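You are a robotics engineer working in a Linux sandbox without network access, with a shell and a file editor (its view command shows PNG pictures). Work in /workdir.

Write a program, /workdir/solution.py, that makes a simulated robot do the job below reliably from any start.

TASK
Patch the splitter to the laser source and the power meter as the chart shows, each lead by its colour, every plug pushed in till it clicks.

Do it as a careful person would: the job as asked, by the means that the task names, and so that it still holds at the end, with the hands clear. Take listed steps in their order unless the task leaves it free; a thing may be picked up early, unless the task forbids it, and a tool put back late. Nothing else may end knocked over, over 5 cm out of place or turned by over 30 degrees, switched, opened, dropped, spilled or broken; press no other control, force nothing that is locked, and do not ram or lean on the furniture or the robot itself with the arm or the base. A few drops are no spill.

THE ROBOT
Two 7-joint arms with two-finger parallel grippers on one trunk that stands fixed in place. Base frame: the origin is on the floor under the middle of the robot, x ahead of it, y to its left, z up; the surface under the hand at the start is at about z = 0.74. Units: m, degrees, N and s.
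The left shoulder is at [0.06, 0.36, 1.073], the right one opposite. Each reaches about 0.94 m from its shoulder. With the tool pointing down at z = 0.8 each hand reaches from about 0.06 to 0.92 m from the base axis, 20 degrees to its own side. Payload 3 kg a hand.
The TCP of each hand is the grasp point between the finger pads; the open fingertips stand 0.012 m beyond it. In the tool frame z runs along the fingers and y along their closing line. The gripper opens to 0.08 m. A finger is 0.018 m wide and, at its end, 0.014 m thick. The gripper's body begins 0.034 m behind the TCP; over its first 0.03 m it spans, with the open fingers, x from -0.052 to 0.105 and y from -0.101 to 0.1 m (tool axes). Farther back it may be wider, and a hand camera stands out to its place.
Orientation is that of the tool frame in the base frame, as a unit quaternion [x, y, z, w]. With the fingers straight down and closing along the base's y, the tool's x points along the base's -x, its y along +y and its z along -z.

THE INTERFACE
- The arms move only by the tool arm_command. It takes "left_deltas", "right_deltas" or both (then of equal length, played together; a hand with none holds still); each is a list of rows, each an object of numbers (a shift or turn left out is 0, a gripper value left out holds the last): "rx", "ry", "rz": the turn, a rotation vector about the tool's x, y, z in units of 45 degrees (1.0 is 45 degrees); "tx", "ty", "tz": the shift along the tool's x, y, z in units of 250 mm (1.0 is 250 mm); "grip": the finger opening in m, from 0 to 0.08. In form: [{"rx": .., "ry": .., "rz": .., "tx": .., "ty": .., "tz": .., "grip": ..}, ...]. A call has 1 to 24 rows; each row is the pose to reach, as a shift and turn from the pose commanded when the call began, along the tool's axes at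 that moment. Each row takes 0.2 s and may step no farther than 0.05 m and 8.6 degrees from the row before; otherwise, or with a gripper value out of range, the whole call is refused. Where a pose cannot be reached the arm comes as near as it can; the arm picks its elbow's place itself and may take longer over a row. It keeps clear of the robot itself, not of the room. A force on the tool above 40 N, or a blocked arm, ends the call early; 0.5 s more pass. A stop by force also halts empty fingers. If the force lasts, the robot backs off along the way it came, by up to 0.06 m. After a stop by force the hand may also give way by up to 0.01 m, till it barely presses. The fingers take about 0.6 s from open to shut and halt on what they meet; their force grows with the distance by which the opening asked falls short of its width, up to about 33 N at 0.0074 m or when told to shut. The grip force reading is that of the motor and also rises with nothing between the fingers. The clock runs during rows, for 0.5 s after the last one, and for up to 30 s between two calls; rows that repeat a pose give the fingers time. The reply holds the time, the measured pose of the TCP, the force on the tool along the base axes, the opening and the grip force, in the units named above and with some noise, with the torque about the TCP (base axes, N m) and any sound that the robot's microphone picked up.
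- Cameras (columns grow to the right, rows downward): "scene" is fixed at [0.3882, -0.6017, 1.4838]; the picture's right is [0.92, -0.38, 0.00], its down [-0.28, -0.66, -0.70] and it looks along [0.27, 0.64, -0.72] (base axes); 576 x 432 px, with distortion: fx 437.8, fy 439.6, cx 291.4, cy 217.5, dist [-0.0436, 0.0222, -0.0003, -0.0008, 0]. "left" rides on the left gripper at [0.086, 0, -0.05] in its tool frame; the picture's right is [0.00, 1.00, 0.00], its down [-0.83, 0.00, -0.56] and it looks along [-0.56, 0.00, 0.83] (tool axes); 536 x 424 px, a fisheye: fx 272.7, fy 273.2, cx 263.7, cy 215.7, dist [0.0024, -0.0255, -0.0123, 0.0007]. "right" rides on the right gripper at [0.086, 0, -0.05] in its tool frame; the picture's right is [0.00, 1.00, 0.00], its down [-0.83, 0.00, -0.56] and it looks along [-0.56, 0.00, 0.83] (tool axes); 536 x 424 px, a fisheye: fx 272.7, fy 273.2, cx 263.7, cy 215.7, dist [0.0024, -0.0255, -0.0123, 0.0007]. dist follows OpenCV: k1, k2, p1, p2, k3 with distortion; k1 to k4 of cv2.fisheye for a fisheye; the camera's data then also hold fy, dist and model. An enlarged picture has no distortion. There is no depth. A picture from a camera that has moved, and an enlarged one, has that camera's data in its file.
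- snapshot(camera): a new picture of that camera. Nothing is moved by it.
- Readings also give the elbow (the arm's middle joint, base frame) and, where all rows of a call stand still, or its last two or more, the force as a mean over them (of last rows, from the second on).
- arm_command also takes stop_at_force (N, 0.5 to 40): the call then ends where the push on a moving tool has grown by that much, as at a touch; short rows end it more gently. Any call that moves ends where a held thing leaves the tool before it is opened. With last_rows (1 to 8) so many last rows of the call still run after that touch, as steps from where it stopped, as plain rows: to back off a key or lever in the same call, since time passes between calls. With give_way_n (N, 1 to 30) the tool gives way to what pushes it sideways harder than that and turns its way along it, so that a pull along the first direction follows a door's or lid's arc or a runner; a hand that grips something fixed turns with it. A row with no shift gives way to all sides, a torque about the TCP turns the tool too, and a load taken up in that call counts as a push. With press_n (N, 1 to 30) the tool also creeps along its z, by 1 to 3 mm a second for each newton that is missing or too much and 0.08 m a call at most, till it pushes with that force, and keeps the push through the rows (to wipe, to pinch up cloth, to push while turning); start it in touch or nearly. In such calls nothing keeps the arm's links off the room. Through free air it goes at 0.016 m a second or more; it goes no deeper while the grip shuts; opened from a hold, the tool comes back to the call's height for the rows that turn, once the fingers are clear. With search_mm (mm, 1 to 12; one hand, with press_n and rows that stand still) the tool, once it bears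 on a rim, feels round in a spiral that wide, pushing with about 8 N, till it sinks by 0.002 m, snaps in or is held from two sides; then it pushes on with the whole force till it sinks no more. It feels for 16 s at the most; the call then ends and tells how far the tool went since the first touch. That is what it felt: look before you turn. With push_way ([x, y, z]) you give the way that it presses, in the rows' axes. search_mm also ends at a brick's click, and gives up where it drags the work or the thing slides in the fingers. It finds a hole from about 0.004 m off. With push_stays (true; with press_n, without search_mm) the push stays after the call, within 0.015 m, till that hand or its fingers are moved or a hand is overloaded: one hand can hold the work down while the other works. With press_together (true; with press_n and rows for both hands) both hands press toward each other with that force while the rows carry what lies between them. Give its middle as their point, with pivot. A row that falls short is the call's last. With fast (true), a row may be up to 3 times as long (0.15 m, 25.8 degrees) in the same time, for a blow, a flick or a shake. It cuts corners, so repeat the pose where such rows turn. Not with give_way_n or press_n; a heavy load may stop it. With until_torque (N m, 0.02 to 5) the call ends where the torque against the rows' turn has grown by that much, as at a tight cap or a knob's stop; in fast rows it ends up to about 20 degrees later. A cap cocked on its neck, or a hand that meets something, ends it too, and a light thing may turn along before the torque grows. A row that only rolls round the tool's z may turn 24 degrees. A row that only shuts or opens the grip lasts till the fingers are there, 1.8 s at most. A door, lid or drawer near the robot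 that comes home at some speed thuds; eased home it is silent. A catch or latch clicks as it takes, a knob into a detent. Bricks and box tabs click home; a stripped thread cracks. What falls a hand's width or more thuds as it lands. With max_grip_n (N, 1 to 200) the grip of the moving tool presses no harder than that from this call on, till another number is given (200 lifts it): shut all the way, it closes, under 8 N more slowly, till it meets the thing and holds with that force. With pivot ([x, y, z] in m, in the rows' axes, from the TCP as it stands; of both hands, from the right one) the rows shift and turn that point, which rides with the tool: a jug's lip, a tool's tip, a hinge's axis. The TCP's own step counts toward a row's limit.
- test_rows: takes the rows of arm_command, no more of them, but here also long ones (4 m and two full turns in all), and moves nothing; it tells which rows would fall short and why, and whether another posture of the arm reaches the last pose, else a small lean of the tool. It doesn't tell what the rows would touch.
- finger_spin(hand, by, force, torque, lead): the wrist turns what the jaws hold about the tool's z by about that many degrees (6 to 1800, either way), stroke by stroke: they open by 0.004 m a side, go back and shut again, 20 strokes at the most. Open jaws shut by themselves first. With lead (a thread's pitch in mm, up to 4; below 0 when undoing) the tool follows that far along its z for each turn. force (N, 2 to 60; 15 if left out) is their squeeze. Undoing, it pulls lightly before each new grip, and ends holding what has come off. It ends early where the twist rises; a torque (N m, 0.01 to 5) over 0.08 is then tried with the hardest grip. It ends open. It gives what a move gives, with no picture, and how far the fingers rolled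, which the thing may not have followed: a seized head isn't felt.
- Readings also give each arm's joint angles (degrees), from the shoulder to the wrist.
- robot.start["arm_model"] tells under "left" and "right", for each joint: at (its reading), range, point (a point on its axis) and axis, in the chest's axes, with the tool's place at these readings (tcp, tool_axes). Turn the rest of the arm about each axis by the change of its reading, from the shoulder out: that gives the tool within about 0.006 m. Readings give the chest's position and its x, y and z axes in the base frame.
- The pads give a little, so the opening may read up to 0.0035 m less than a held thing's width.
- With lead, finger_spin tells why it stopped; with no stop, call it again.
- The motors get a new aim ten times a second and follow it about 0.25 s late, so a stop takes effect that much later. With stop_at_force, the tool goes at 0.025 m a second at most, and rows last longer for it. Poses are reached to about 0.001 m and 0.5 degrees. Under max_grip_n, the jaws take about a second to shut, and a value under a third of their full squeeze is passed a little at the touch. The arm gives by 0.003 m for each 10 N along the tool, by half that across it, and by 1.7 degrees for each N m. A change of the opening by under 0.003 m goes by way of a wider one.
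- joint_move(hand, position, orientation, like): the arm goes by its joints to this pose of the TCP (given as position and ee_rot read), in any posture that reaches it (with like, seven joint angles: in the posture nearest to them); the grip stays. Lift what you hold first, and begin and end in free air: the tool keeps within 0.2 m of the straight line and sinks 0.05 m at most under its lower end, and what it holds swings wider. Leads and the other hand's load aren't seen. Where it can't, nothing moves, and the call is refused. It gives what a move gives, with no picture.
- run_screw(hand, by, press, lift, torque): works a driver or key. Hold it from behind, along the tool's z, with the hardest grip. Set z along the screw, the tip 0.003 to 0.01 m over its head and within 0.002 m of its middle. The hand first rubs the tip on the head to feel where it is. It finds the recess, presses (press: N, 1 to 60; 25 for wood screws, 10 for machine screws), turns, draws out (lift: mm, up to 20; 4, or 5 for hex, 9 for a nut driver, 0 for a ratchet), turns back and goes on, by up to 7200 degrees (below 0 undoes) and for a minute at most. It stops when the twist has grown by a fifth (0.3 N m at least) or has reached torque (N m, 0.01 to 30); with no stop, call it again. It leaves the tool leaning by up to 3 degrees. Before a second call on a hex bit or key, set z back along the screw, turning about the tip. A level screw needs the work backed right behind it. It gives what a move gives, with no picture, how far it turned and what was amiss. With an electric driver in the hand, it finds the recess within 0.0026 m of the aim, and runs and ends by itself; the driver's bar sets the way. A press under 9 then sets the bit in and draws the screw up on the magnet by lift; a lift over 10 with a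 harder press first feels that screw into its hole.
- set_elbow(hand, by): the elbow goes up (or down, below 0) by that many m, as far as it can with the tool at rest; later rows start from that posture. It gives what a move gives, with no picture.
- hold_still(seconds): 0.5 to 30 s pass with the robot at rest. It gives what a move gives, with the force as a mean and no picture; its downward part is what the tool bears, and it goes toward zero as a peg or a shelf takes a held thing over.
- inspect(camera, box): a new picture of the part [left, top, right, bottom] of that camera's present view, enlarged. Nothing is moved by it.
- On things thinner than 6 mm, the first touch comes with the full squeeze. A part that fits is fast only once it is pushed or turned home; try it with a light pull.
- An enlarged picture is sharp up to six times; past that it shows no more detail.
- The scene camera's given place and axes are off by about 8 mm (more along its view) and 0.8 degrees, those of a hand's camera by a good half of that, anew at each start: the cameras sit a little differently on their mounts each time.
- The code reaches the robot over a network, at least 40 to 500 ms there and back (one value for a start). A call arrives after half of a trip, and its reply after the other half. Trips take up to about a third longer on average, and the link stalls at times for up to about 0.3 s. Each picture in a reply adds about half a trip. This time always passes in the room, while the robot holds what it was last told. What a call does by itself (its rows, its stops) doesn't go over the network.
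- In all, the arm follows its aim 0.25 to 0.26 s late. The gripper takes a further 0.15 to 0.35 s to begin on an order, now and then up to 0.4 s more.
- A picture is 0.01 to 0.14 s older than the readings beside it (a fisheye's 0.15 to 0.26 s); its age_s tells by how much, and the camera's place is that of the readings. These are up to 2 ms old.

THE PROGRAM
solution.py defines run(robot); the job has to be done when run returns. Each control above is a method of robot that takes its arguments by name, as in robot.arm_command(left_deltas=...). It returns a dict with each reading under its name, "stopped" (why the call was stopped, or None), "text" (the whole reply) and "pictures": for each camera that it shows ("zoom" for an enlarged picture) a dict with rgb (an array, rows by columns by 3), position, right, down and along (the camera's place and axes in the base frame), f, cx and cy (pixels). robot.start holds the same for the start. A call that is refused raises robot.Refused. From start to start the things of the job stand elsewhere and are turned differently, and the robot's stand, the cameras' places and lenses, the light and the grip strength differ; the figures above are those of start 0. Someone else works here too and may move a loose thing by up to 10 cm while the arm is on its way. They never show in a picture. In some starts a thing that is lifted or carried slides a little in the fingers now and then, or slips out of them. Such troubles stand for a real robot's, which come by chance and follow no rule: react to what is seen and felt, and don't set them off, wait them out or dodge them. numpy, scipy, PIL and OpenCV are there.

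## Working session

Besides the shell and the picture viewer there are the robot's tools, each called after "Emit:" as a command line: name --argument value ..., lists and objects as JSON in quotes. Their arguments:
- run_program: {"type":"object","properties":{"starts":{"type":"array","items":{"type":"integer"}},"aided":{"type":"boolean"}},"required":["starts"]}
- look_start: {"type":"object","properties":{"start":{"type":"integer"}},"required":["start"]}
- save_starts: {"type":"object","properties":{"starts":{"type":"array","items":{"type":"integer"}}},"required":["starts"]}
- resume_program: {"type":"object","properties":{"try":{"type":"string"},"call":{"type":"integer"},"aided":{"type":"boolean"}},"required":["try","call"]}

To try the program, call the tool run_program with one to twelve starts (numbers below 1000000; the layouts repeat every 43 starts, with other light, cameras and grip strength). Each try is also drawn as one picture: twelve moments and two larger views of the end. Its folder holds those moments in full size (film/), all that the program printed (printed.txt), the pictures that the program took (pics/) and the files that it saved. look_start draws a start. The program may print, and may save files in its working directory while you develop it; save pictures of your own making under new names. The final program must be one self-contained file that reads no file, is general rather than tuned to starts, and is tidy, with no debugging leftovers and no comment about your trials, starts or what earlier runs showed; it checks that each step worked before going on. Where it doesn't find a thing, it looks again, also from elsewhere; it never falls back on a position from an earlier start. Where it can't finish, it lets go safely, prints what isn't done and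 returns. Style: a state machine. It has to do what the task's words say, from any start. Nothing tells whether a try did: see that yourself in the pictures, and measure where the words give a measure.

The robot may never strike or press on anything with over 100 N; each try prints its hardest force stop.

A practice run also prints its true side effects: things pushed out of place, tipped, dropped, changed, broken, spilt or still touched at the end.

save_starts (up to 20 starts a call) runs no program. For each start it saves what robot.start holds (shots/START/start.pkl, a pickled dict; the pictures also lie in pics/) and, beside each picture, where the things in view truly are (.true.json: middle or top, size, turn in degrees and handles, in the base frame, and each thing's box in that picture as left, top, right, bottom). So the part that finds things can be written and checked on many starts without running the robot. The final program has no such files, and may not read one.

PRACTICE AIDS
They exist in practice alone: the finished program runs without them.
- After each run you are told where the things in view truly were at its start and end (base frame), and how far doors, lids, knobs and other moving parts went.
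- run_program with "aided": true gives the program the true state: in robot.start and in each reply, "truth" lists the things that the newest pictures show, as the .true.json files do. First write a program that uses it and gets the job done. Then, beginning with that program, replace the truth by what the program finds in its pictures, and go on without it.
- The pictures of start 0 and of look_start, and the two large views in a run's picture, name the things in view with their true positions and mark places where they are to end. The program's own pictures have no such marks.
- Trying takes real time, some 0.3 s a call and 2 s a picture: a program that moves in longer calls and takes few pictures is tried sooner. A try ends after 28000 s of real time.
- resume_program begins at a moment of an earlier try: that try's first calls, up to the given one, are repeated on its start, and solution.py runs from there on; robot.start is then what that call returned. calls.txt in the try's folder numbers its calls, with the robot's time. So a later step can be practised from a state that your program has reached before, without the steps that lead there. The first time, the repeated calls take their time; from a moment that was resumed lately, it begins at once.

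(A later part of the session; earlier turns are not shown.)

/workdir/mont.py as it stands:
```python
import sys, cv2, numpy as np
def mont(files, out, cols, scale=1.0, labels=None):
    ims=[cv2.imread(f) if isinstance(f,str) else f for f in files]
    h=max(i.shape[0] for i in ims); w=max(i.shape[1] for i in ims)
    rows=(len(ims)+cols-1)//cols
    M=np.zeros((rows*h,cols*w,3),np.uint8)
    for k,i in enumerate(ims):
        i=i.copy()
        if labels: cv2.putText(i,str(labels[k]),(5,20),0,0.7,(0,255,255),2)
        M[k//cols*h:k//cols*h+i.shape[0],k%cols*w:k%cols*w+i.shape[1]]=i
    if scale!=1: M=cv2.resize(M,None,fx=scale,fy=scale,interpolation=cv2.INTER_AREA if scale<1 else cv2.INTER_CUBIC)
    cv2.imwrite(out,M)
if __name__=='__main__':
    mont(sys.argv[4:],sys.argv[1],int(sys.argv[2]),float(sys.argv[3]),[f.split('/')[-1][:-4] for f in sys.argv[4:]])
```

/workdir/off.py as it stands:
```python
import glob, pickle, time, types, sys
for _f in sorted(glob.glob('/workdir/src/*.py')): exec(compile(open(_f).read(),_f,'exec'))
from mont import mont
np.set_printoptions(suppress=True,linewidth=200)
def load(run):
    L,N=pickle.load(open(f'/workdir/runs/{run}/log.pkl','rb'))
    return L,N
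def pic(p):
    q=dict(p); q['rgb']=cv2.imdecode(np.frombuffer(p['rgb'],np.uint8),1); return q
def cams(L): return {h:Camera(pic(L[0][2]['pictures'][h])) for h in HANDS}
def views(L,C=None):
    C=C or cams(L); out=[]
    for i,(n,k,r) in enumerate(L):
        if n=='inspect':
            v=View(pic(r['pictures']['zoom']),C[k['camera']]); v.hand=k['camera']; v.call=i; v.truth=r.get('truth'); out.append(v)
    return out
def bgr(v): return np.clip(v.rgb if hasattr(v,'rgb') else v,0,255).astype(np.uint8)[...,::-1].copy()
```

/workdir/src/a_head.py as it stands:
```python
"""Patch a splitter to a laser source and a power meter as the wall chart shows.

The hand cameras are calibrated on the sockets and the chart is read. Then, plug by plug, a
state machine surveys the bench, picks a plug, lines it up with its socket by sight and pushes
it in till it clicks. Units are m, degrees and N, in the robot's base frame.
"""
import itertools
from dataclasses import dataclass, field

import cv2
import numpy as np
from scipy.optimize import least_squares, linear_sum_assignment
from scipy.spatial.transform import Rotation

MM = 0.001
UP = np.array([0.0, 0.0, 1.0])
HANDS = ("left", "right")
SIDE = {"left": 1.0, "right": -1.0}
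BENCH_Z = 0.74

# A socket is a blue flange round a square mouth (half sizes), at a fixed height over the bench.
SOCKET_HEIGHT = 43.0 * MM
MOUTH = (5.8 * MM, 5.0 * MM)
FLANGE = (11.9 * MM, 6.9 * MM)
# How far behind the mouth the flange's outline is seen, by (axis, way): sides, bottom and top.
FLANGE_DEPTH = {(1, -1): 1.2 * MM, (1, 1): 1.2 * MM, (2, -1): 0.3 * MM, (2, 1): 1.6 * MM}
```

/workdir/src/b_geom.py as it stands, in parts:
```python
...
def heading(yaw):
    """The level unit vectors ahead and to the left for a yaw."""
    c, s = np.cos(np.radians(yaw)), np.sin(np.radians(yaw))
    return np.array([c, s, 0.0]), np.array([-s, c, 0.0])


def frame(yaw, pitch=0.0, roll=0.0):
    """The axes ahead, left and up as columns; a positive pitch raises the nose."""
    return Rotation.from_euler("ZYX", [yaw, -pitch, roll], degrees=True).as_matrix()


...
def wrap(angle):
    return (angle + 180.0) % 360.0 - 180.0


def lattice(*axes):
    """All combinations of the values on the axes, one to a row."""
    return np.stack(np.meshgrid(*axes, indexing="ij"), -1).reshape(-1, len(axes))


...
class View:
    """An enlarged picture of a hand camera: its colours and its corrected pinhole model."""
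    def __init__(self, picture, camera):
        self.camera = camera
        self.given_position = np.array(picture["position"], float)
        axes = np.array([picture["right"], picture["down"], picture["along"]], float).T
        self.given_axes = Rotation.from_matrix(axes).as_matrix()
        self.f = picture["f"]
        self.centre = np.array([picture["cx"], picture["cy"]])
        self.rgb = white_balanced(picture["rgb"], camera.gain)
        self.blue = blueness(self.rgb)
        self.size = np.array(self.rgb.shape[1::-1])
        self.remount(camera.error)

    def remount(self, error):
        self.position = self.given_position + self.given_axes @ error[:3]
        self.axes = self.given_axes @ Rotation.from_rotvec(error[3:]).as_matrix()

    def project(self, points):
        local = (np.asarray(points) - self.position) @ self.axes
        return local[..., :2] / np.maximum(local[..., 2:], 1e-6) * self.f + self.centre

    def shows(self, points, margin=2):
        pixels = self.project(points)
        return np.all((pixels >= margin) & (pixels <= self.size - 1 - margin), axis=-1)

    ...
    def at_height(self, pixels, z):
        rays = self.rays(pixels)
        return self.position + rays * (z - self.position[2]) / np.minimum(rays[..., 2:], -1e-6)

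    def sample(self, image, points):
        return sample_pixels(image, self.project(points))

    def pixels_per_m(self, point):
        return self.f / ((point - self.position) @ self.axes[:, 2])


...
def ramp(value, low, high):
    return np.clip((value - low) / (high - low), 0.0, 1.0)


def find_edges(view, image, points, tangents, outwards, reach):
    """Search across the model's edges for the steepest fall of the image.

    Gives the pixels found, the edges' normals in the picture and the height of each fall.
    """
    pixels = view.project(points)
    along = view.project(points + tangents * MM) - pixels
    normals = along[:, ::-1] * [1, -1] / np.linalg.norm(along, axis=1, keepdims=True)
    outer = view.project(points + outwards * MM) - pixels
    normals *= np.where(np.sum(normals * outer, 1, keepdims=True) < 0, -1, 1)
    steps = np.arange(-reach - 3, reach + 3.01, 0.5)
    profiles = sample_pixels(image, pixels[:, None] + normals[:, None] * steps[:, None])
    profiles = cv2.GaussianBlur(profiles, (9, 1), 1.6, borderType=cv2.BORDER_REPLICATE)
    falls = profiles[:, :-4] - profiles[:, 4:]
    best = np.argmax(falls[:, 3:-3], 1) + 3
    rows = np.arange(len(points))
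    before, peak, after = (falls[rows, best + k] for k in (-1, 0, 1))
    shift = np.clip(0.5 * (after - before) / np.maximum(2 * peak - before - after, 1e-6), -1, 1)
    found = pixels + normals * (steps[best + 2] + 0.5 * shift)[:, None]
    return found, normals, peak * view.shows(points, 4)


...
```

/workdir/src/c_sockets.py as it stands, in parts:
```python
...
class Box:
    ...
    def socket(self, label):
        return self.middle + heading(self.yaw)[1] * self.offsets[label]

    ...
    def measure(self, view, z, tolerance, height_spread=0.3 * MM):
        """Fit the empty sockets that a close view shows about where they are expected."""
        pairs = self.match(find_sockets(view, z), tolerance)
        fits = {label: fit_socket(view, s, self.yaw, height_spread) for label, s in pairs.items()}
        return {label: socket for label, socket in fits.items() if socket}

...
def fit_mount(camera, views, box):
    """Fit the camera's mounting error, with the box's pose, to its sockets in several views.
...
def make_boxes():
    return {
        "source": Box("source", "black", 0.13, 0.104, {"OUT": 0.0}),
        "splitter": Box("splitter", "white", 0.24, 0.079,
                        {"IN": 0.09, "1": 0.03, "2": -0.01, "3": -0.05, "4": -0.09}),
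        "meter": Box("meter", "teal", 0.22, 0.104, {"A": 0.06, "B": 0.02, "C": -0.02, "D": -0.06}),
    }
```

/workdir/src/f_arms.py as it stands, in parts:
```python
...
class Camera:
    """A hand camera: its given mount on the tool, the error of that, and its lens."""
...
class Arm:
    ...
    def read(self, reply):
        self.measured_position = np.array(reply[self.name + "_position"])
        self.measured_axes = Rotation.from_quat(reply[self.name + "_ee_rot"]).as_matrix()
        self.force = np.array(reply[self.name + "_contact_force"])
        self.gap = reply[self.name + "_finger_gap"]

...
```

Emit:
run_program --starts '[4]' --aided true

```text
start 4: the program ran to its end; ended at 40 s after 30 calls; force stops 0; side effects: none; picture: runs/010_start4/film.png
truly, at the start (base frame, m): yellow test lead middle [0.603, 0.212, 0.742]; yellow plug middle [0.715, 0.258, 0.744], turned -79.0 degrees; yellow plug middle [0.738, 0.216, 0.744], turned -82.0 degrees; blue test lead middle [0.577, -0.19, 0.744]; blue plug middle [0.709, -0.186, 0.744], turned -102.0 degrees; blue plug middle [0.693, -0.249, 0.744], turned -101.0 degrees; orange test lead middle [0.596, 0.08, 0.742]; orange plug middle [0.722, 0.05, 0.744], turned -116.0 degrees; orange plug middle [0.697, 0.0, 0.744], turned -116.0 degrees; green test lead middle [0.603, -0.301, 0.742]; green plug middle [0.722, -0.358, 0.744], turned -123.0 degrees; green plug middle [0.686, -0.396, 0.744], turned -128.0 degrees; red test lead middle [0.579, -0.119, 0.742]; red plug middle [0.7, -0.074, 0.744], turned -82.0 degrees; red plug middle [0.708, -0.129, 0.744], turned -82.0 degrees; power meter middle [0.85, -0.257, 0.792], turned -85.0 degrees
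truly, at the end (base frame, m): yellow test lead middle [0.603, 0.212, 0.742]; yellow plug middle [0.715, 0.258, 0.744], turned -79.0 degrees; yellow plug middle [0.738, 0.216, 0.744], turned -82.0 degrees; blue test lead middle [0.577, -0.19, 0.744]; blue plug middle [0.709, -0.186, 0.744], turned -102.0 degrees; blue plug middle [0.693, -0.249, 0.744], turned -101.0 degrees; orange test lead middle [0.596, 0.08, 0.742]; orange plug middle [0.722, 0.05, 0.744], turned -116.0 degrees; orange plug middle [0.697, 0.0, 0.744], turned -116.0 degrees; green test lead middle [0.603, -0.301, 0.742]; green plug middle [0.722, -0.358, 0.744], turned -123.0 degrees; green plug middle [0.686, -0.396, 0.744], turned -128.0 degrees; red test lead middle [0.579, -0.119, 0.742]; red plug middle [0.7, -0.074, 0.744], turned -82.0 degrees; red plug middle [0.708, -0.129, 0.744], turned -82.0 degrees; test splitter middle [0.862, -0.005, 0.779], turned -90.0 degrees
left 0.279 [-2.9 -3.4  0.6] [ 0.16  0.21 -0.09] 783.3
right 0.099 [3.9 0.4 7. ] [-0.14  0.23 -0.32] 783.94
real 53 cpu 12 calls 30
```

```bash
cd /workdir && cat > t4.py <<'E'
from off import *
L,N=load(sys.argv[1]); C=cams(L); V=views(L,C); B=make_boxes()
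for h,n in (('left','splitter'),('right','meter')):
    vs=[v for v in V[3:15] if v.hand==h]; b=B[n]; t=time.time()
    r=fit_mount(C[h],vs,b); print(h,r*1000,time.time()-t)
    for v in vs:
        v.remount(C[h].error); f=b.measure(v,C[h].socket_z,8*MM)
        print({k:tuple(((v.project(s.centre)-v.project(b.socket(k)))/v.pixels_per_m(s.centre)*1000).round(2).tolist()) for k,s in f.items()})
mont([bgr(v) for v in V[3:15] if v.hand=='left'],'tmp/a.png',3,0.7)
mont([bgr(v) for v in V[15:]],'tmp/b.png',3,1)
E
python t4.py 010_start4
```

```text
left 0.2792236227142716 5.241039514541626
{'IN': (0.04, 0.32), '1': (0.0, 0.31), '2': (0.05, 0.29), '3': (0.13, 0.3), '4': (0.3, 0.27)}
{'IN': (0.25, -0.32), '1': (-0.06, -0.15), '2': (-0.16, -0.08), '3': (-0.23, -0.05), '4': (-0.25, -0.04)}
{'IN': (-0.02, -0.13), '1': (-0.09, -0.11), '2': (-0.11, -0.08), '3': (-0.05, -0.1), '4': (0.05, -0.13)}
{'IN': (0.05, -0.16), '1': (-0.01, -0.19), '2': (0.04, -0.18), '3': (0.1, -0.18), '4': (0.14, -0.11)}
{'IN': (-0.07, -0.12), '1': (-0.16, -0.17), '2': (-0.17, -0.18), '3': (-0.11, -0.19), '4': (0.02, -0.17)}
{'IN': (0.16, 0.78), '1': (0.07, 0.69), '2': (0.03, 0.85), '3': (0.03, 0.82), '4': (0.07, 0.9)}
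right 0.09947292137939381 4.67479944229126
{'A': (0.03, -0.01), 'B': (0.1, 0.04), 'C': (0.11, 0.09), 'D': (0.08, 0.13)}
{'A': (-0.08, 0.02), 'B': (-0.06, 0.03), 'C': (-0.13, 0.12), 'D': (-0.25, 0.24)}
{'A': (-0.03, -0.06), 'B': (0.05, -0.1), 'C': (0.09, -0.11), 'D': (0.03, -0.1)}
{'A': (-0.25, 0.07), 'B': (-0.17, 0.04), 'C': (-0.12, -0.01), 'D': (-0.08, -0.05)}
{'A': (-0.01, -0.17), 'B': (0.05, -0.09), 'C': (0.09, -0.03), 'D': (0.06, 0.01)}
{'A': (0.11, -0.02), 'B': (0.13, -0.02), 'C': (0.1, -0.01), 'D': (0.03, -0.01)}
```

View /workdir/tmp/b.png

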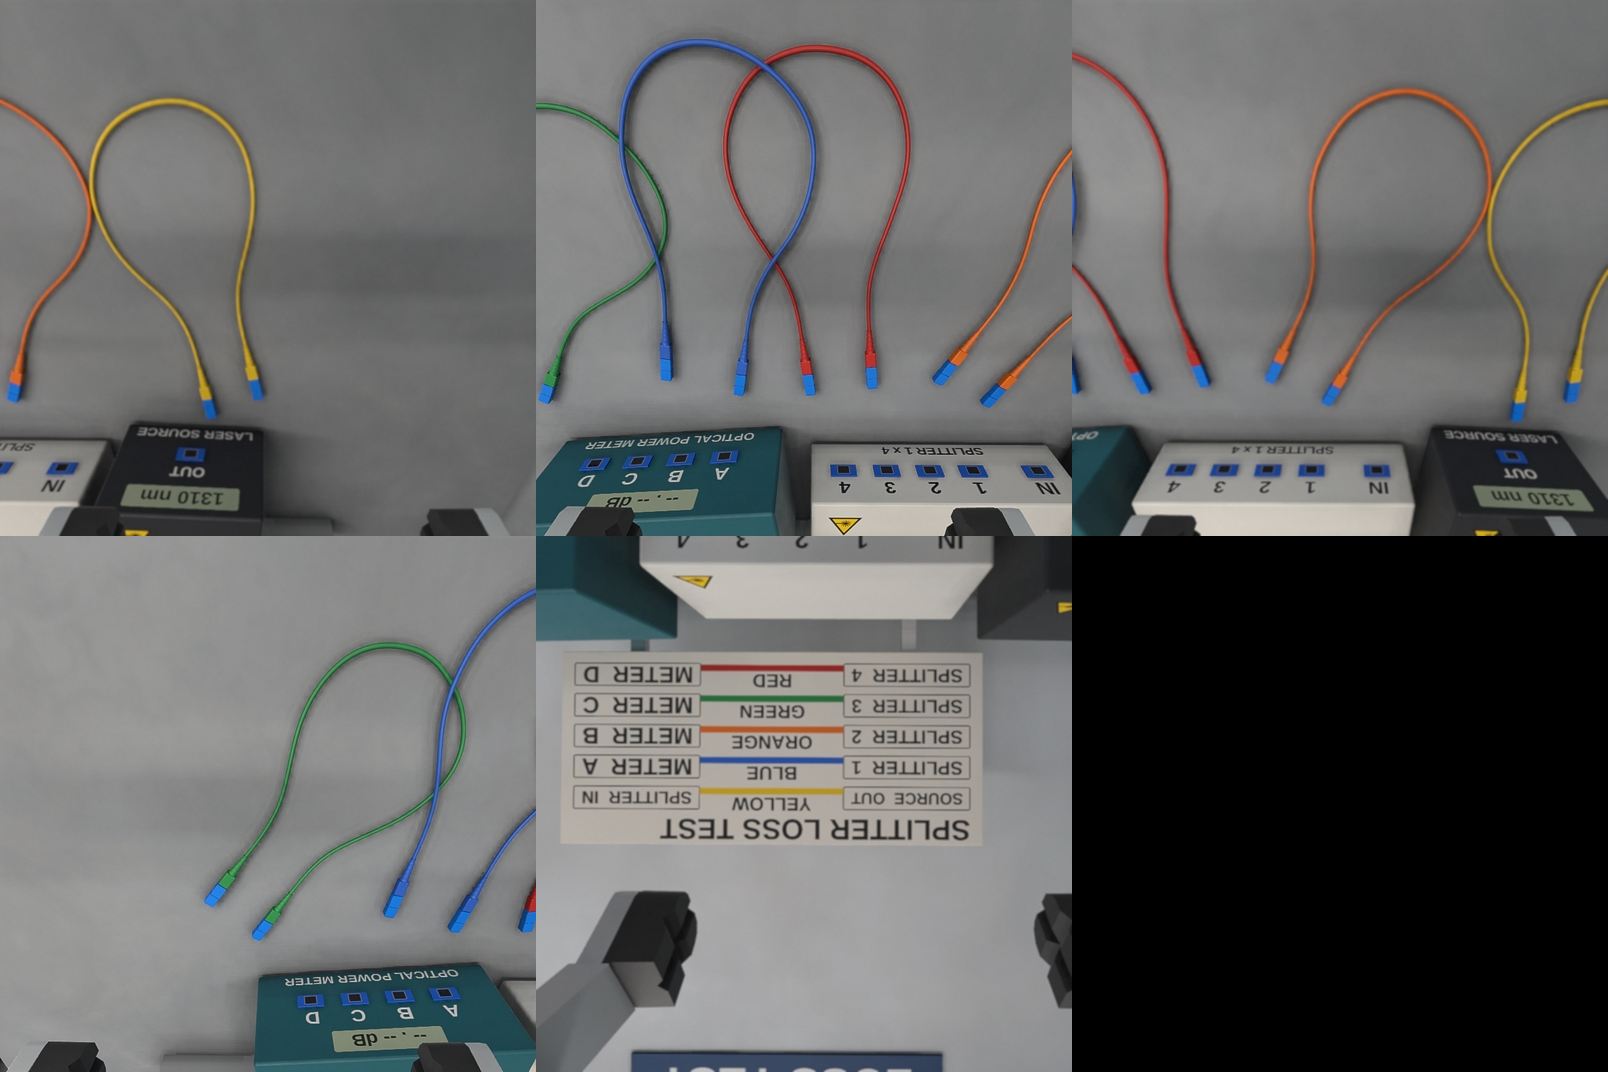

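```bash
cd /workdir && cat > t5.py <<'E'
from off import *
L,N=load(sys.argv[1])
for i,(n,k,r) in enumerate(L[:24]):
    if n=='arm_command': last=r; print(i,'move',len(k['left_deltas']),r['time_s'],r['left_position'],r['left_joint angles'], r['text'][:0])
    if n=='inspect' and i>4:
        p=r['pictures']['zoom']; h=k['camera']; A=Rotation.from_quat(last[h+'_ee_rot']).as_matrix()
        print('   ',h,((p['position']-np.array(last[h+'_position']))@A*1000).round(2),p.get('age_s'),r.get('time_s'))
E
python t5.py 010_start4
```

```text
1 move 6 1.9 [0.5625, 0.1198, 0.9814] [15.5, 2.4, 10.3, 135.8, -21.8, 25.2, 44.0] 
5 move 7 5.7 [0.7075, 0.0249, 0.8662] [21.5, 39.7, 7.0, 97.2, -29.0, 28.1, 49.9] 
    left [ 86.38   0.9  -51.83] 0.209 None
    right [ 85.11   0.83 -52.14] 0.203 None
8 move 7 8.4 [0.7189, 0.0194, 0.8765] [6.2, 45.9, 25.7, 87.0, -22.6, 42.6, -1.0] 
    left [ 87.93  -0.06 -52.1 ] 0.217 None
    right [ 86.     0.93 -52.74] 0.2 None
11 move 7 11.3 [0.7231, 0.0376, 0.8842] [27.3, 48.2, 5.5, 74.4, -31.6, 64.0, 44.9] 
    left [ 87.12   0.95 -51.65] 0.204 None
    right [ 85.75   1.23 -51.78] 0.188 None
14 move 7 14.0 [0.7201, 0.0283, 0.8761] [24.6, 44.8, 4.9, 82.0, -16.6, 50.6, 78.7] 
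    left [ 86.45   0.73 -51.94] 0.224 None
    right [ 85.54   0.33 -52.13] 0.188 None
17 move 7 16.7 [0.6792, 0.0242, 0.8912] [15.3, 34.4, 8.8, 113.5, -33.5, -4.3, 61.0] 
    left [ 86.3   -0.23 -52.12] 0.201 None
    right [ 85.07  -0.08 -51.86] 0.185 None
20 move 6 19.2 [0.7405, 0.0229, 0.8796] [10.1, 54.1, 25.0, 68.3, -22.7, 62.3, 36.5] 
    left [ 86.8    0.57 -52.2 ] 0.195 None
    right [ 85.9    1.27 -52.63] 0.188 None
23 move 9 31.8 [0.616, 0.2705, 0.9679] [-21.2, 11.3, 31.0, 122.3, -7.7, 48.3, 14.6] 
```

View /workdir/tmp/a.png

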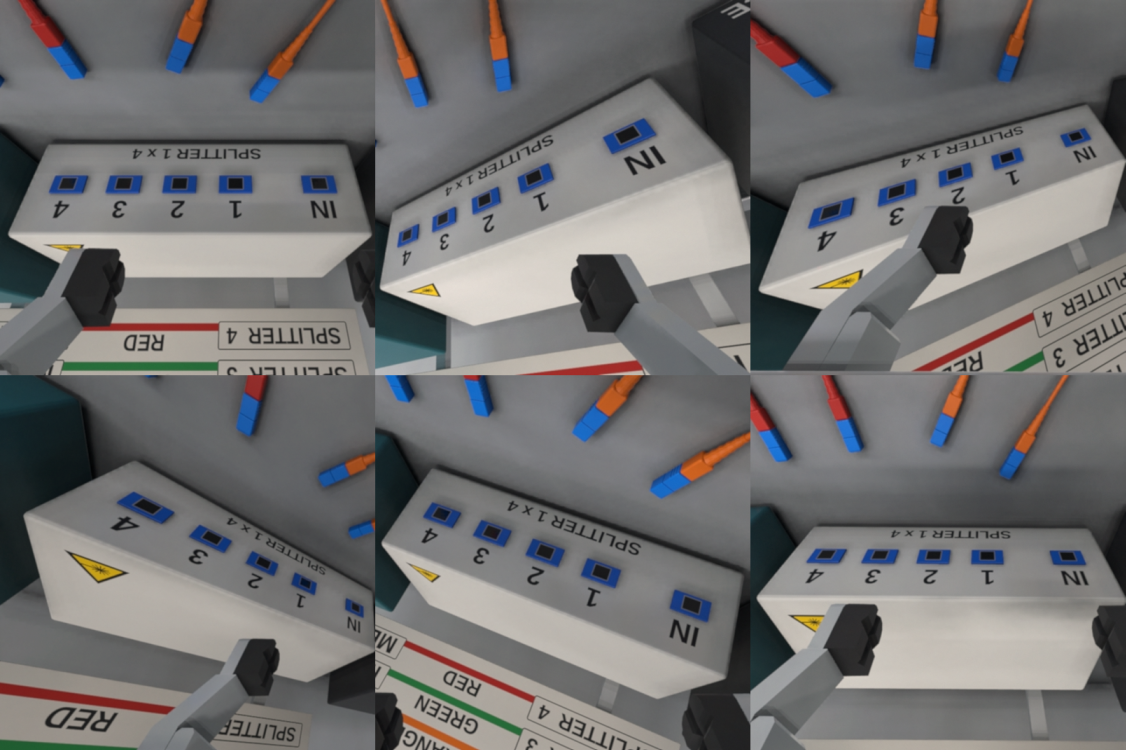

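```bash
cd /workdir && cat > t6.py <<'E'
from off import *
L=pickle.load(open('runs/006_start0/log.pkl','rb'))
for i,(n,k,r) in enumerate(L):
    if n=='inspect': print(i,k,round(r['pictures']['zoom']['f']))
ims=[r['pictures']['zoom']['rgb'][...,::-1].copy() for n,k,r in L if n=='inspect']
mont(ims[-4:],'tmp/a.png',2,1)
L,N=load('010_start4'); V=views(L)
for v in V[15:17]:
    for t in v.truth:
        if 'plug' in t['name'] or 'plug' in str(t.get('what','')):
            pass
print(V[15].truth[1])
E
python t6.py
```

```text
2 {'camera': 'left', 'box': [200, 250, 330, 380]} 923
4 {'camera': 'left', 'box': [200, 250, 330, 380]} 923
6 {'camera': 'left', 'box': [200, 250, 330, 380]} 923
8 {'camera': 'left', 'box': [200, 250, 330, 380]} 923
10 {'camera': 'left', 'box': [200, 250, 330, 380]} 923
12 {'camera': 'left', 'box': [200, 250, 330, 380]} 923
14 {'camera': 'left', 'box': [200, 250, 330, 380]} 923
16 {'camera': 'left', 'box': [200, 250, 330, 380]} 923
19 {'camera': 'left', 'box': [200, 250, 330, 380]} 923
20 {'camera': 'right', 'box': [272, 227, 319, 256]} 2000
23 {'camera': 'left', 'box': [200, 250, 330, 380]} 923
25 {'camera': 'left', 'box': [200, 250, 330, 380]} 923
27 {'camera': 'left', 'box': [200, 250, 330, 380]} 923
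29 {'camera': 'right', 'box': [215, 241, 289, 285]} 1914
31 {'camera': 'left', 'box': [200, 250, 330, 380]} 923
32 {'camera': 'right', 'box': [210, 246, 245, 267]} 2000
{'name': 'yellow plug', 'centre': [0.715, 0.258, 0.744], 'size': [0.009, 0.007, 0.057], 'yaw': -79.0, 'tilt': 90, 'foot_top_z': [0.74, 0.747]}
```

View /workdir/tmp/a.png

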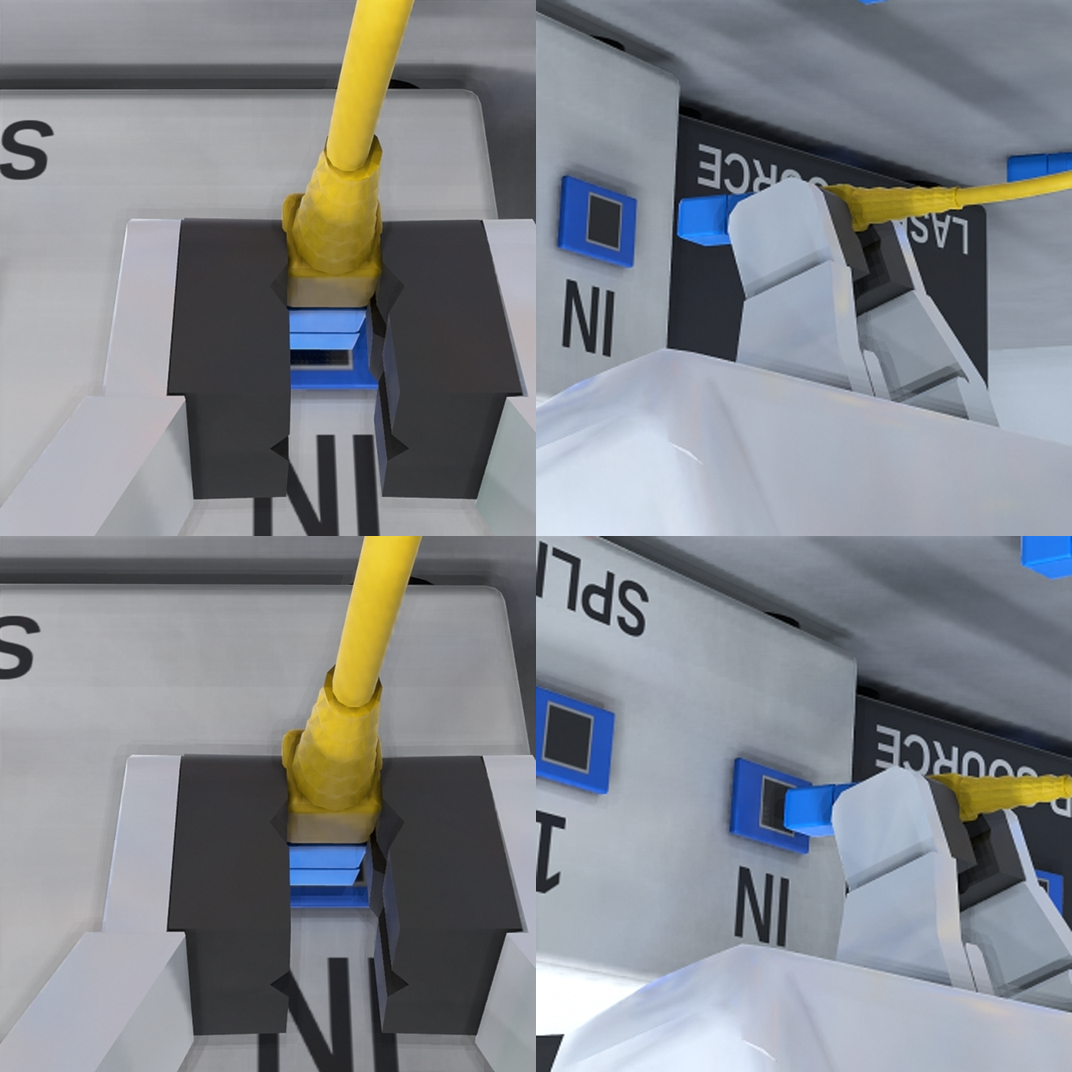

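```bash
cd /workdir && cat > t7.py <<'E'
from off import *
from scipy.signal import find_peaks
from scipy.ndimage import gaussian_filter1d
for s in (1,3,4,5,8,10,15,21,26,29,37,39):
    L,N=load(f'009_start{s}')
    for v in views(L)[:2]:
        im=cv2.GaussianBlur(v.rgb,(0,0),0.7); hsv=cv2.cvtColor(im,cv2.COLOR_RGB2HSV); ch=np.ptp(im,axis=-1)
        m=(hsv[...,1]>0.5)&(ch>40)
        h=np.bincount(hsv[...,0][m].astype(int)%360,minlength=360).astype(float); g=gaussian_filter1d(h,1.2,mode='wrap')
        p=(find_peaks(np.roll(g,20),prominence=8)[0]-20)
        print(s,v.hand[0],int(np.median(im)),' '.join(f'{x}({np.median(hsv[...,1][m&(abs(wrap(hsv[...,0]-x))<2)]):.2f},{np.median(ch[m&(abs(wrap(hsv[...,0]-x))<2)]):.0f})' for x in p))
E
python t7.py
```

```text
1 l 103 3(0.71,85) 20(0.70,99) 46(0.72,110) 132(0.57,52) 212(0.85,145) 221(0.70,81)
1 r 134 1(0.63,93) 21(0.74,119) 47(0.80,134) 133(0.54,55) 189(0.58,42) 212(0.83,166) 221(0.67,94)
3 l 142 2(0.70,113) 20(0.65,124) 46(0.65,134) 132(0.55,68) 211(0.84,192) 221(0.69,105)
3 r 155 2(0.70,114) 22(0.77,145) 48(0.68,125) 134(0.57,73) 190(0.57,46) 199(0.64,50) 210(0.83,196) 220(0.66,112)
4 l 121 2(0.61,91) 19(0.65,114) 45(0.65,113) 133(0.56,63) 212(0.85,165) 221(0.69,90)
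4 r 140 1(0.68,106) 22(0.77,138) 46(0.66,119) 135(0.57,69) 190(0.60,46) 211(0.84,174) 220(0.66,104)
5 l 103 1(0.71,87) 20(0.69,105) 46(0.71,108) 133(0.60,57) 212(0.85,147) 220(0.72,86)
5 r 125 2(0.70,93) 21(0.75,117) 47(0.77,127) 133(0.58,55) 190(0.59,41) 212(0.85,150) 221(0.64,88)
8 l 128 2(0.67,106) 21(0.68,130) 46(0.69,131) 133(0.58,70) 189(0.58,46) 212(0.83,166) 220(0.70,104)
8 r 158 2(0.70,111) 22(0.73,151) 47(0.79,170) 135(0.55,82) 189(0.58,50) 210(0.85,191) 220(0.66,122)
10 l 106 3(0.69,80) 19(0.64,95) 46(0.73,115) 131(0.52,48) 212(0.86,148) 222(0.68,75)
10 r 112 2(0.70,83) 21(0.77,104) 47(0.79,112) 134(0.56,54) 187(0.53,45) 211(0.86,153) 221(0.66,80)
15 l 114 2(0.71,102) 20(0.74,121) 45(0.67,113) 133(0.58,63) 212(0.84,157) 220(0.70,95)
15 r 135 1(0.67,103) 21(0.76,144) 46(0.75,141) 134(0.57,66) 189(0.59,46) 212(0.83,153) 220(0.65,97)
21 l 125 2(0.71,102) 20(0.67,114) 45(0.66,120) 132(0.54,61) 212(0.84,167) 221(0.68,97)
21 r 158 1(0.65,115) 22(0.73,142) 46(0.73,148) 134(0.57,70) 190(0.57,48) 204(0.68,62) 211(0.83,196) 220(0.67,116)
26 l 106 1(0.71,88) 20(0.70,102) 46(0.71,112) 134(0.60,57) 212(0.86,141) 220(0.72,87)
26 r 124 2(0.68,92) 22(0.76,116) 46(0.72,120) 134(0.57,63) 188(0.51,45) 198(0.70,46) 212(0.82,152) 220(0.65,90)
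29 l 147 2(0.71,117) 20(0.64,121) 46(0.71,155) 133(0.56,72) 211(0.83,194) 220(0.70,111)
29 r 104 2(0.72,79) 22(0.72,103) 47(0.81,107) 134(0.58,56) 187(0.53,42) 210(0.84,138) 220(0.67,76)
37 l 137 2(0.74,119) 22(0.71,127) 47(0.71,132) 133(0.60,73) 211(0.84,173) 220(0.70,104)
37 r 156 2(0.67,115) 22(0.72,142) 47(0.76,152) 134(0.56,76) 189(0.57,48) 210(0.81,195) 220(0.67,118)
39 l 148 1(0.65,119) 20(0.67,139) 45(0.62,131) 134(0.57,77) 209(0.79,180) 220(0.69,114)
39 r 161 1(0.65,110) 22(0.74,146) 47(0.71,140) 136(0.58,75) 190(0.57,52) 209(0.77,162) 219(0.66,114)
```

```bash
cd /workdir && grep -n "test_rows" -A3 *.py | head -30; python - <<'E'
import pickle,glob
seen=set()
for f in glob.glob('/workdir/runs/00[4-8]*/log.pkl'):
    L=pickle.load(open(f,'rb'))
    for n,k,r in L:
        if n=='test_rows':
            t=r['text'][:60]
            if t not in seen and len(seen)<5: seen.add(t); print({a:b for a,b in r.items() if a!='pictures'})
s=pickle.load(open('/workdir/shots/0/start.pkl','rb'))
for j in s['arm_model']['right']['joints'] if 'joints' in s['arm_model']['right'] else s['arm_model']['right'].items(): print(j)
print({k:v for k,v in s['arm_model']['right'].items() if k!='joints'})
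E
```

```text
('at', [12.8, 9.94, 5.82, 103.35, -1.09, 66.75, 18.93])
('range', [[-164.0, 164.0], [-99.0, 99.0], [-164.0, 164.0], [6.0, 174.0], [-164.0, 164.0], [-33.0, 179.0], [-209.0, 119.0]])
('point', [[0.06, -0.36, 0.0], [0.06, -0.36, 0.0], [0.1132, -0.3479, 0.3113], [0.1902, -0.3219, 0.2971], [0.5552, -0.1981, 0.2213], [0.5552, -0.1981, 0.2213], [0.6384, -0.1696, 0.1143]])
('axis', [[0.0, 0.0, 1.0], [-0.2215, 0.9752, 0.0], [0.1684, 0.0383, 0.985], [-0.3177, 0.948, 0.0175], [0.869, 0.2985, -0.3946], [-0.3249, 0.9458, 0.0], [0.0001, 0.0, -1.0]])
('slides', [False, False, False, False, False, False, False])
('tcp', [0.6384, -0.1696, 0.0143])
('tool_axes', [[-1.0, -0.0004, -0.0001], [-0.0004, 1.0, 0.0], [0.0001, 0.0, -1.0]])
{'at': [12.8, 9.94, 5.82, 103.35, -1.09, 66.75, 18.93], 'range': [[-164.0, 164.0], [-99.0, 99.0], [-164.0, 164.0], [6.0, 174.0], [-164.0, 164.0], [-33.0, 179.0], [-209.0, 119.0]], 'point': [[0.06, -0.36, 0.0], [0.06, -0.36, 0.0], [0.1132, -0.3479, 0.3113], [0.1902, -0.3219, 0.2971], [0.5552, -0.1981, 0.2213], [0.5552, -0.1981, 0.2213], [0.6384, -0.1696, 0.1143]], 'axis': [[0.0, 0.0, 1.0], [-0.2215, 0.9752, 0.0], [0.1684, 0.0383, 0.985], [-0.3177, 0.948, 0.0175], [0.869, 0.2985, -0.3946], [-0.3249, 0.9458, 0.0], [0.0001, 0.0, -1.0]], 'slides': [False, False, False, False, False, False, False], 'tcp': [0.6384, -0.1696, 0.0143], 'tool_axes': [[-1.0, -0.0004, -0.0001], [-0.0004, 1.0, 0.0], [0.0001, 0.0, -1.0]]}
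```

```bash
cd /workdir && cat >> src/a_head.py <<'E'

# A plug along its axis, from its middle: tip, nose, blue grip, coloured body, boot.
TIP, NOSE_END, GRIP_END, BODY_END, BOOT_END = MM * np.array([29.0, 18.5, 5.7, -7.5, -28.0])
PLUG_HALF_WIDTH, PLUG_HALF_HEIGHT = 4.5 * MM, 3.7 * MM
# Ranges of hue: the leads' colours, and the lighter blue of every plug's front part.
LEAD_HUES = {"red": (-15, 11), "orange": (12, 33), "yellow": (35, 65), "green": (105, 165),
             "blue": (216, 245)}
FRONT_HUES = (200, 216)
E
python - <<'E'
s=open('/workdir/src/b_geom.py').read()
s=s.replace('''        self.size = np.array(self.rgb.shape[1::-1])
''','''        self.paint = paint_maps(self.rgb)
        self.size = np.array(self.rgb.shape[1::-1])
''')
s=s.replace('''def find_edges(''','''def paint_maps(rgb):
    """For each lead's colour and for the plugs' "front", how surely each pixel has it, from 0 to 1."""
    rgb = cv2.GaussianBlur(rgb, (0, 0), 0.8)
    hue = cv2.cvtColor(rgb, cv2.COLOR_RGB2HSV)[..., 0]
    vivid = ramp(np.ptp(rgb, axis=-1) / (rgb.max(-1) + 20), 0.16, 0.34)
    return {name: vivid * ramp(np.abs(wrap(hue - (low + high) / 2)) - (high - low) / 2, 2, -2)
            for name, (low, high) in {**LEAD_HUES, "front": FRONT_HUES}.items()}


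def find_edges(''')
open('/workdir/src/b_geom.py','w').write(s)
E
cat > src/d_plugs.py <<'E'


# --------------------------------------------------------------------------- plugs on the bench

@dataclass
class Plug:
    """A plug as seen from above, with points along its cable."""
    colour: str
    centre: np.ndarray
    yaw: float
    score: float
    cable: list = field(default_factory=list)

    def at(self, along):
        return self.centre + heading(self.yaw)[0] * along


def plug_likeness(view, centres, yaws, colours):
    """How much a plug of each colour is seen at each pose: (colour, centre, yaw)."""
    turns = np.array([frame(yaw).T for yaw in yaws])

    def share(name, along, across):
        spots = lattice(along, across, [0]) * MM @ turns
        return view.sample(view.paint[name], centres[:, None, None] + spots).mean(-1)

    front = share("front", [7.5, 12, 17, 22, 27], [-3, 0, 3])
    spill = (share("front", [3, 32], [-3, 0, 3]) + share("front", [9, 17, 26], [-7, 7])) / 2
    scores = []
    for colour in colours:
        body = (share(colour, [-6, -1, 3.5], [-3, 0, 3])
                + share(colour, [-11, -16, -21, -26], [-1.2, 1.2])) / 2
        beside = share(colour, [-12, -19, -26], [-6.5, 6.5])
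        scores.append(np.minimum(front, 1.3 * body) * 0.6 + body * 0.4 - 0.35 * spill - 0.2 * beside)
    return np.array(scores)


def best_pose(scores, centres, yaws, margin):
    """The mean of the poses that score within the margin of the best one."""
    weights = np.maximum(scores - scores.max() + margin, 0)
    return weights.sum(1) @ centres / weights.sum(), weights.sum(0) @ yaws / weights.sum()


def find_plugs(view, z):
    """The plugs that lie with their axes at the height z."""
    count, labels, stats, _ = cv2.connectedComponentsWithStats((view.paint["front"] > 0.6).astype(np.uint8))
    yaws, colours = np.arange(-180.0, 180.0, 10.0), list(LEAD_HUES)
    lead = (TIP + GRIP_END) / 2
    plugs = []
    for label in range(1, count):
        points = view.at_height(np.argwhere(labels == label)[:, ::-1], z)
        middle = points.mean(0)
        area = stats[label, cv2.CC_STAT_AREA] / (view.pixels_per_m(middle) * MM) ** 2
        if not 40 < area < 1500 or np.linalg.norm(middle - view.position) > 0.6:
            continue
        fronts = np.unique(np.round(points / (2.5 * MM)), axis=0) * 2.5 * MM * [1, 1, 0] + UP * z
        scores = np.concatenate(
            [plug_likeness(view, fronts - heading(yaw)[0] * lead, [yaw], colours) for yaw in yaws], 2)
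        while scores.max() > 0.3:
            colour, spot, turn = np.unravel_index(scores.argmax(), scores.shape)
            plug = refine_plug(view, Plug(colours[colour], fronts[spot] - heading(yaws[turn])[0] * lead,
                                          yaws[turn], 0.0))
            local = np.abs((fronts - plug.at(lead)) @ frame(plug.yaw))
            scores[:, (local[:, 0] < 16 * MM) & (local[:, 1] < 7 * MM)] = 0
            scores[:, spot] = 0
            plugs.append(plug)
    return distinct([plug for plug in plugs if plug.score > 0.45])


def refine_plug(view, plug):
    for reach, turn in ((3 * MM, 9.0), (1.5 * MM, 4.0)):
        steps = np.linspace(-1, 1, 7)
        centres = plug.centre + lattice(steps * reach, steps * reach, [0])
        yaws = plug.yaw + steps * turn
        scores = plug_likeness(view, centres, yaws, [plug.colour])[0]
        centre, yaw = best_pose(scores, centres, yaws, 0.04)
        plug = Plug(plug.colour, centre, wrap(yaw), scores.max())
    return plug


def distinct(plugs):
    """Keep the best of the sightings that show the same plug."""
    kept = []
    for plug in sorted(plugs, key=lambda plug: -plug.score):
        if all(np.linalg.norm(plug.at(NOSE_END) - other.at(NOSE_END)) > 8 * MM for other in kept):
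            kept.append(plug)
    return kept
E
cat > t8.py <<'E'
from off import *
def check(v,z=0.7437):
    P=find_plugs(v,z); T=[t for t in (v.truth or []) if 'plug' in t['name']]; o=[]
    for p in P:
        t=min(T,key=lambda t:np.linalg.norm(np.array(t['centre'])-p.centre))
        d=(p.centre-t['centre'])@frame(p.yaw)*1000
        o.append(f"{p.colour[:3]}{'' if p.colour in t['name'] else '!!'} {p.score:.2f} ({d[0]:.1f},{d[1]:.1f},{wrap(p.yaw-t['yaw']-90):.0f})")
    miss=[t['name'] for t in T if v.shows(np.array(t['centre']),45) and not any(np.linalg.norm(np.array(t['centre'])-p.centre)<0.012 for p in P)]
    return ' | '.join(o)+(f' MISSED {miss}' if miss else '')
if __name__=='__main__':
  for run in sys.argv[1:]:
    L,N=load(run); C=cams(L); V=views(L,C); B=make_boxes()
    for h,n in (('left','splitter'),('right','meter')): print(run,h,round(1000*fit_mount(C[h],[v for v in V[3:15] if v.hand==h],B[n]),3),round(C[h].socket_z*1000,2))
    for v in V[15:19]:
        v.remount(v.camera.error); t=time.time(); print(check(v),round(time.time()-t,1))
E
python t8.py 010_start4
```

```text
010_start4 left 0.279 783.3
010_start4 right 0.099 783.94
yel 0.97 (2.0,0.4,-1) | yel 0.94 (2.3,0.7,-0) | ora 0.88 (0.2,-0.1,-2) 0.1
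blu 1.00 (3.6,0.0,-0) | blu 1.00 (3.9,-0.9,-1) | gre 1.00 (6.3,-0.6,-2) | red 0.99 (4.0,0.4,1) | red 0.98 (3.9,-0.7,-0) | ora 0.91 (2.1,2.1,2) | ora 0.89 (2.0,2.8,3) | ora 0.64 (-5.9,0.0,-4) 0.5
yel 0.95 (3.1,1.4,2) | yel 0.93 (3.2,1.5,2) | red 0.92 (1.4,0.1,-2) | red 0.90 (1.0,-0.3,-2) | ora 0.88 (-0.5,0.9,0) | ora 0.88 (-0.5,0.7,0) 0.3
gre 1.00 (2.9,0.9,1) | gre 0.99 (2.8,1.6,1) | blu 0.97 (1.9,1.4,2) | blu 0.92 (1.7,2.3,4) | red 0.85 (3.5,-0.8,7) 0.4
```

```bash
cd /workdir && python - <<'E'
s=open('src/d_plugs.py').read()
s=s.replace('''    kept = []
    for plug in sorted(plugs, key=lambda plug: -plug.score):
        if all(np.linalg.norm(plug.at(NOSE_END) - other.at(NOSE_END)) > 8 * MM for other in kept):
            kept.append(plug)
    return kept
''','''    kept = []
    for plug in sorted(plugs, key=lambda plug: -plug.score):
        apart = [np.abs((plug.at(NOSE_END) - other.at(NOSE_END)) @ frame(other.yaw)) for other in kept]
        if all(along > 15 * MM or across > 7 * MM for along, across, _ in apart):
            kept.append(plug)
    return kept
''')
open('src/d_plugs.py','w').write(s)
E
grep -n "CAL0" geo.py | head -3
cat > t9.py <<'E'
from off import *
L=pickle.load(open('runs/006_start0/log.pkl','rb'))
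c=Camera(pickle.load(open('shots/0/start.pkl','rb'))['pictures']['left']); c.error=np.r_[np.array([-6.6,0.4,10.3])/1000,np.radians([0.29,0.15,-0.14])]
ims=[]
for i in (14,16,19):
    v=View(L[i][2]['pictures']['zoom'],c)
    ims.append(cv2.resize(bgr(v)[110:380,230:430],None,fx=2,fy=2,interpolation=cv2.INTER_CUBIC))
    hsv=cv2.cvtColor(cv2.GaussianBlur(v.rgb,(0,0),0.8),cv2.COLOR_RGB2HSV)
    print(i,L[i-1][2].get('left_position'),L[i-1][2].get('left_finger_gap'),[ (y,int(hsv[y,325,0]),round(float(hsv[y,325,1]),2)) for y in range(290,360,8)])
mont(ims,'tmp/a.png',3)
E
python t9.py
```

```text
45:CAL0={'left':([-7.09,-0.58,9.93],[0.03,0.26,-0.28]),'right':([-1.92,0.93,12.56],[-0.06,-0.22,-0.32])}
14 [0.6925, 0.2845, 0.7897] 0.0253 [(290, 231, 0.08), (298, 217, 0.1), (306, 229, 0.13), (314, 218, 0.13), (322, 227, 0.13), (330, 232, 0.11), (338, 224, 0.12), (346, 228, 0.09), (354, 230, 0.11)]
16 [0.6915, 0.2823, 0.7899] 0.0253 [(290, 14, 0.02), (298, 229, 0.12), (306, 225, 0.12), (314, 237, 0.11), (322, 221, 0.12), (330, 234, 0.12), (338, 229, 0.13), (346, 229, 0.14), (354, 230, 0.13)]
19 [0.6905, 0.2813, 0.7548] 0.0253 [(290, 44, 0.63), (298, 44, 0.64), (306, 46, 0.57), (314, 212, 0.66), (322, 212, 0.69), (330, 211, 0.69), (338, 211, 0.7), (346, 212, 0.69), (354, 261, 0.01)]
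```

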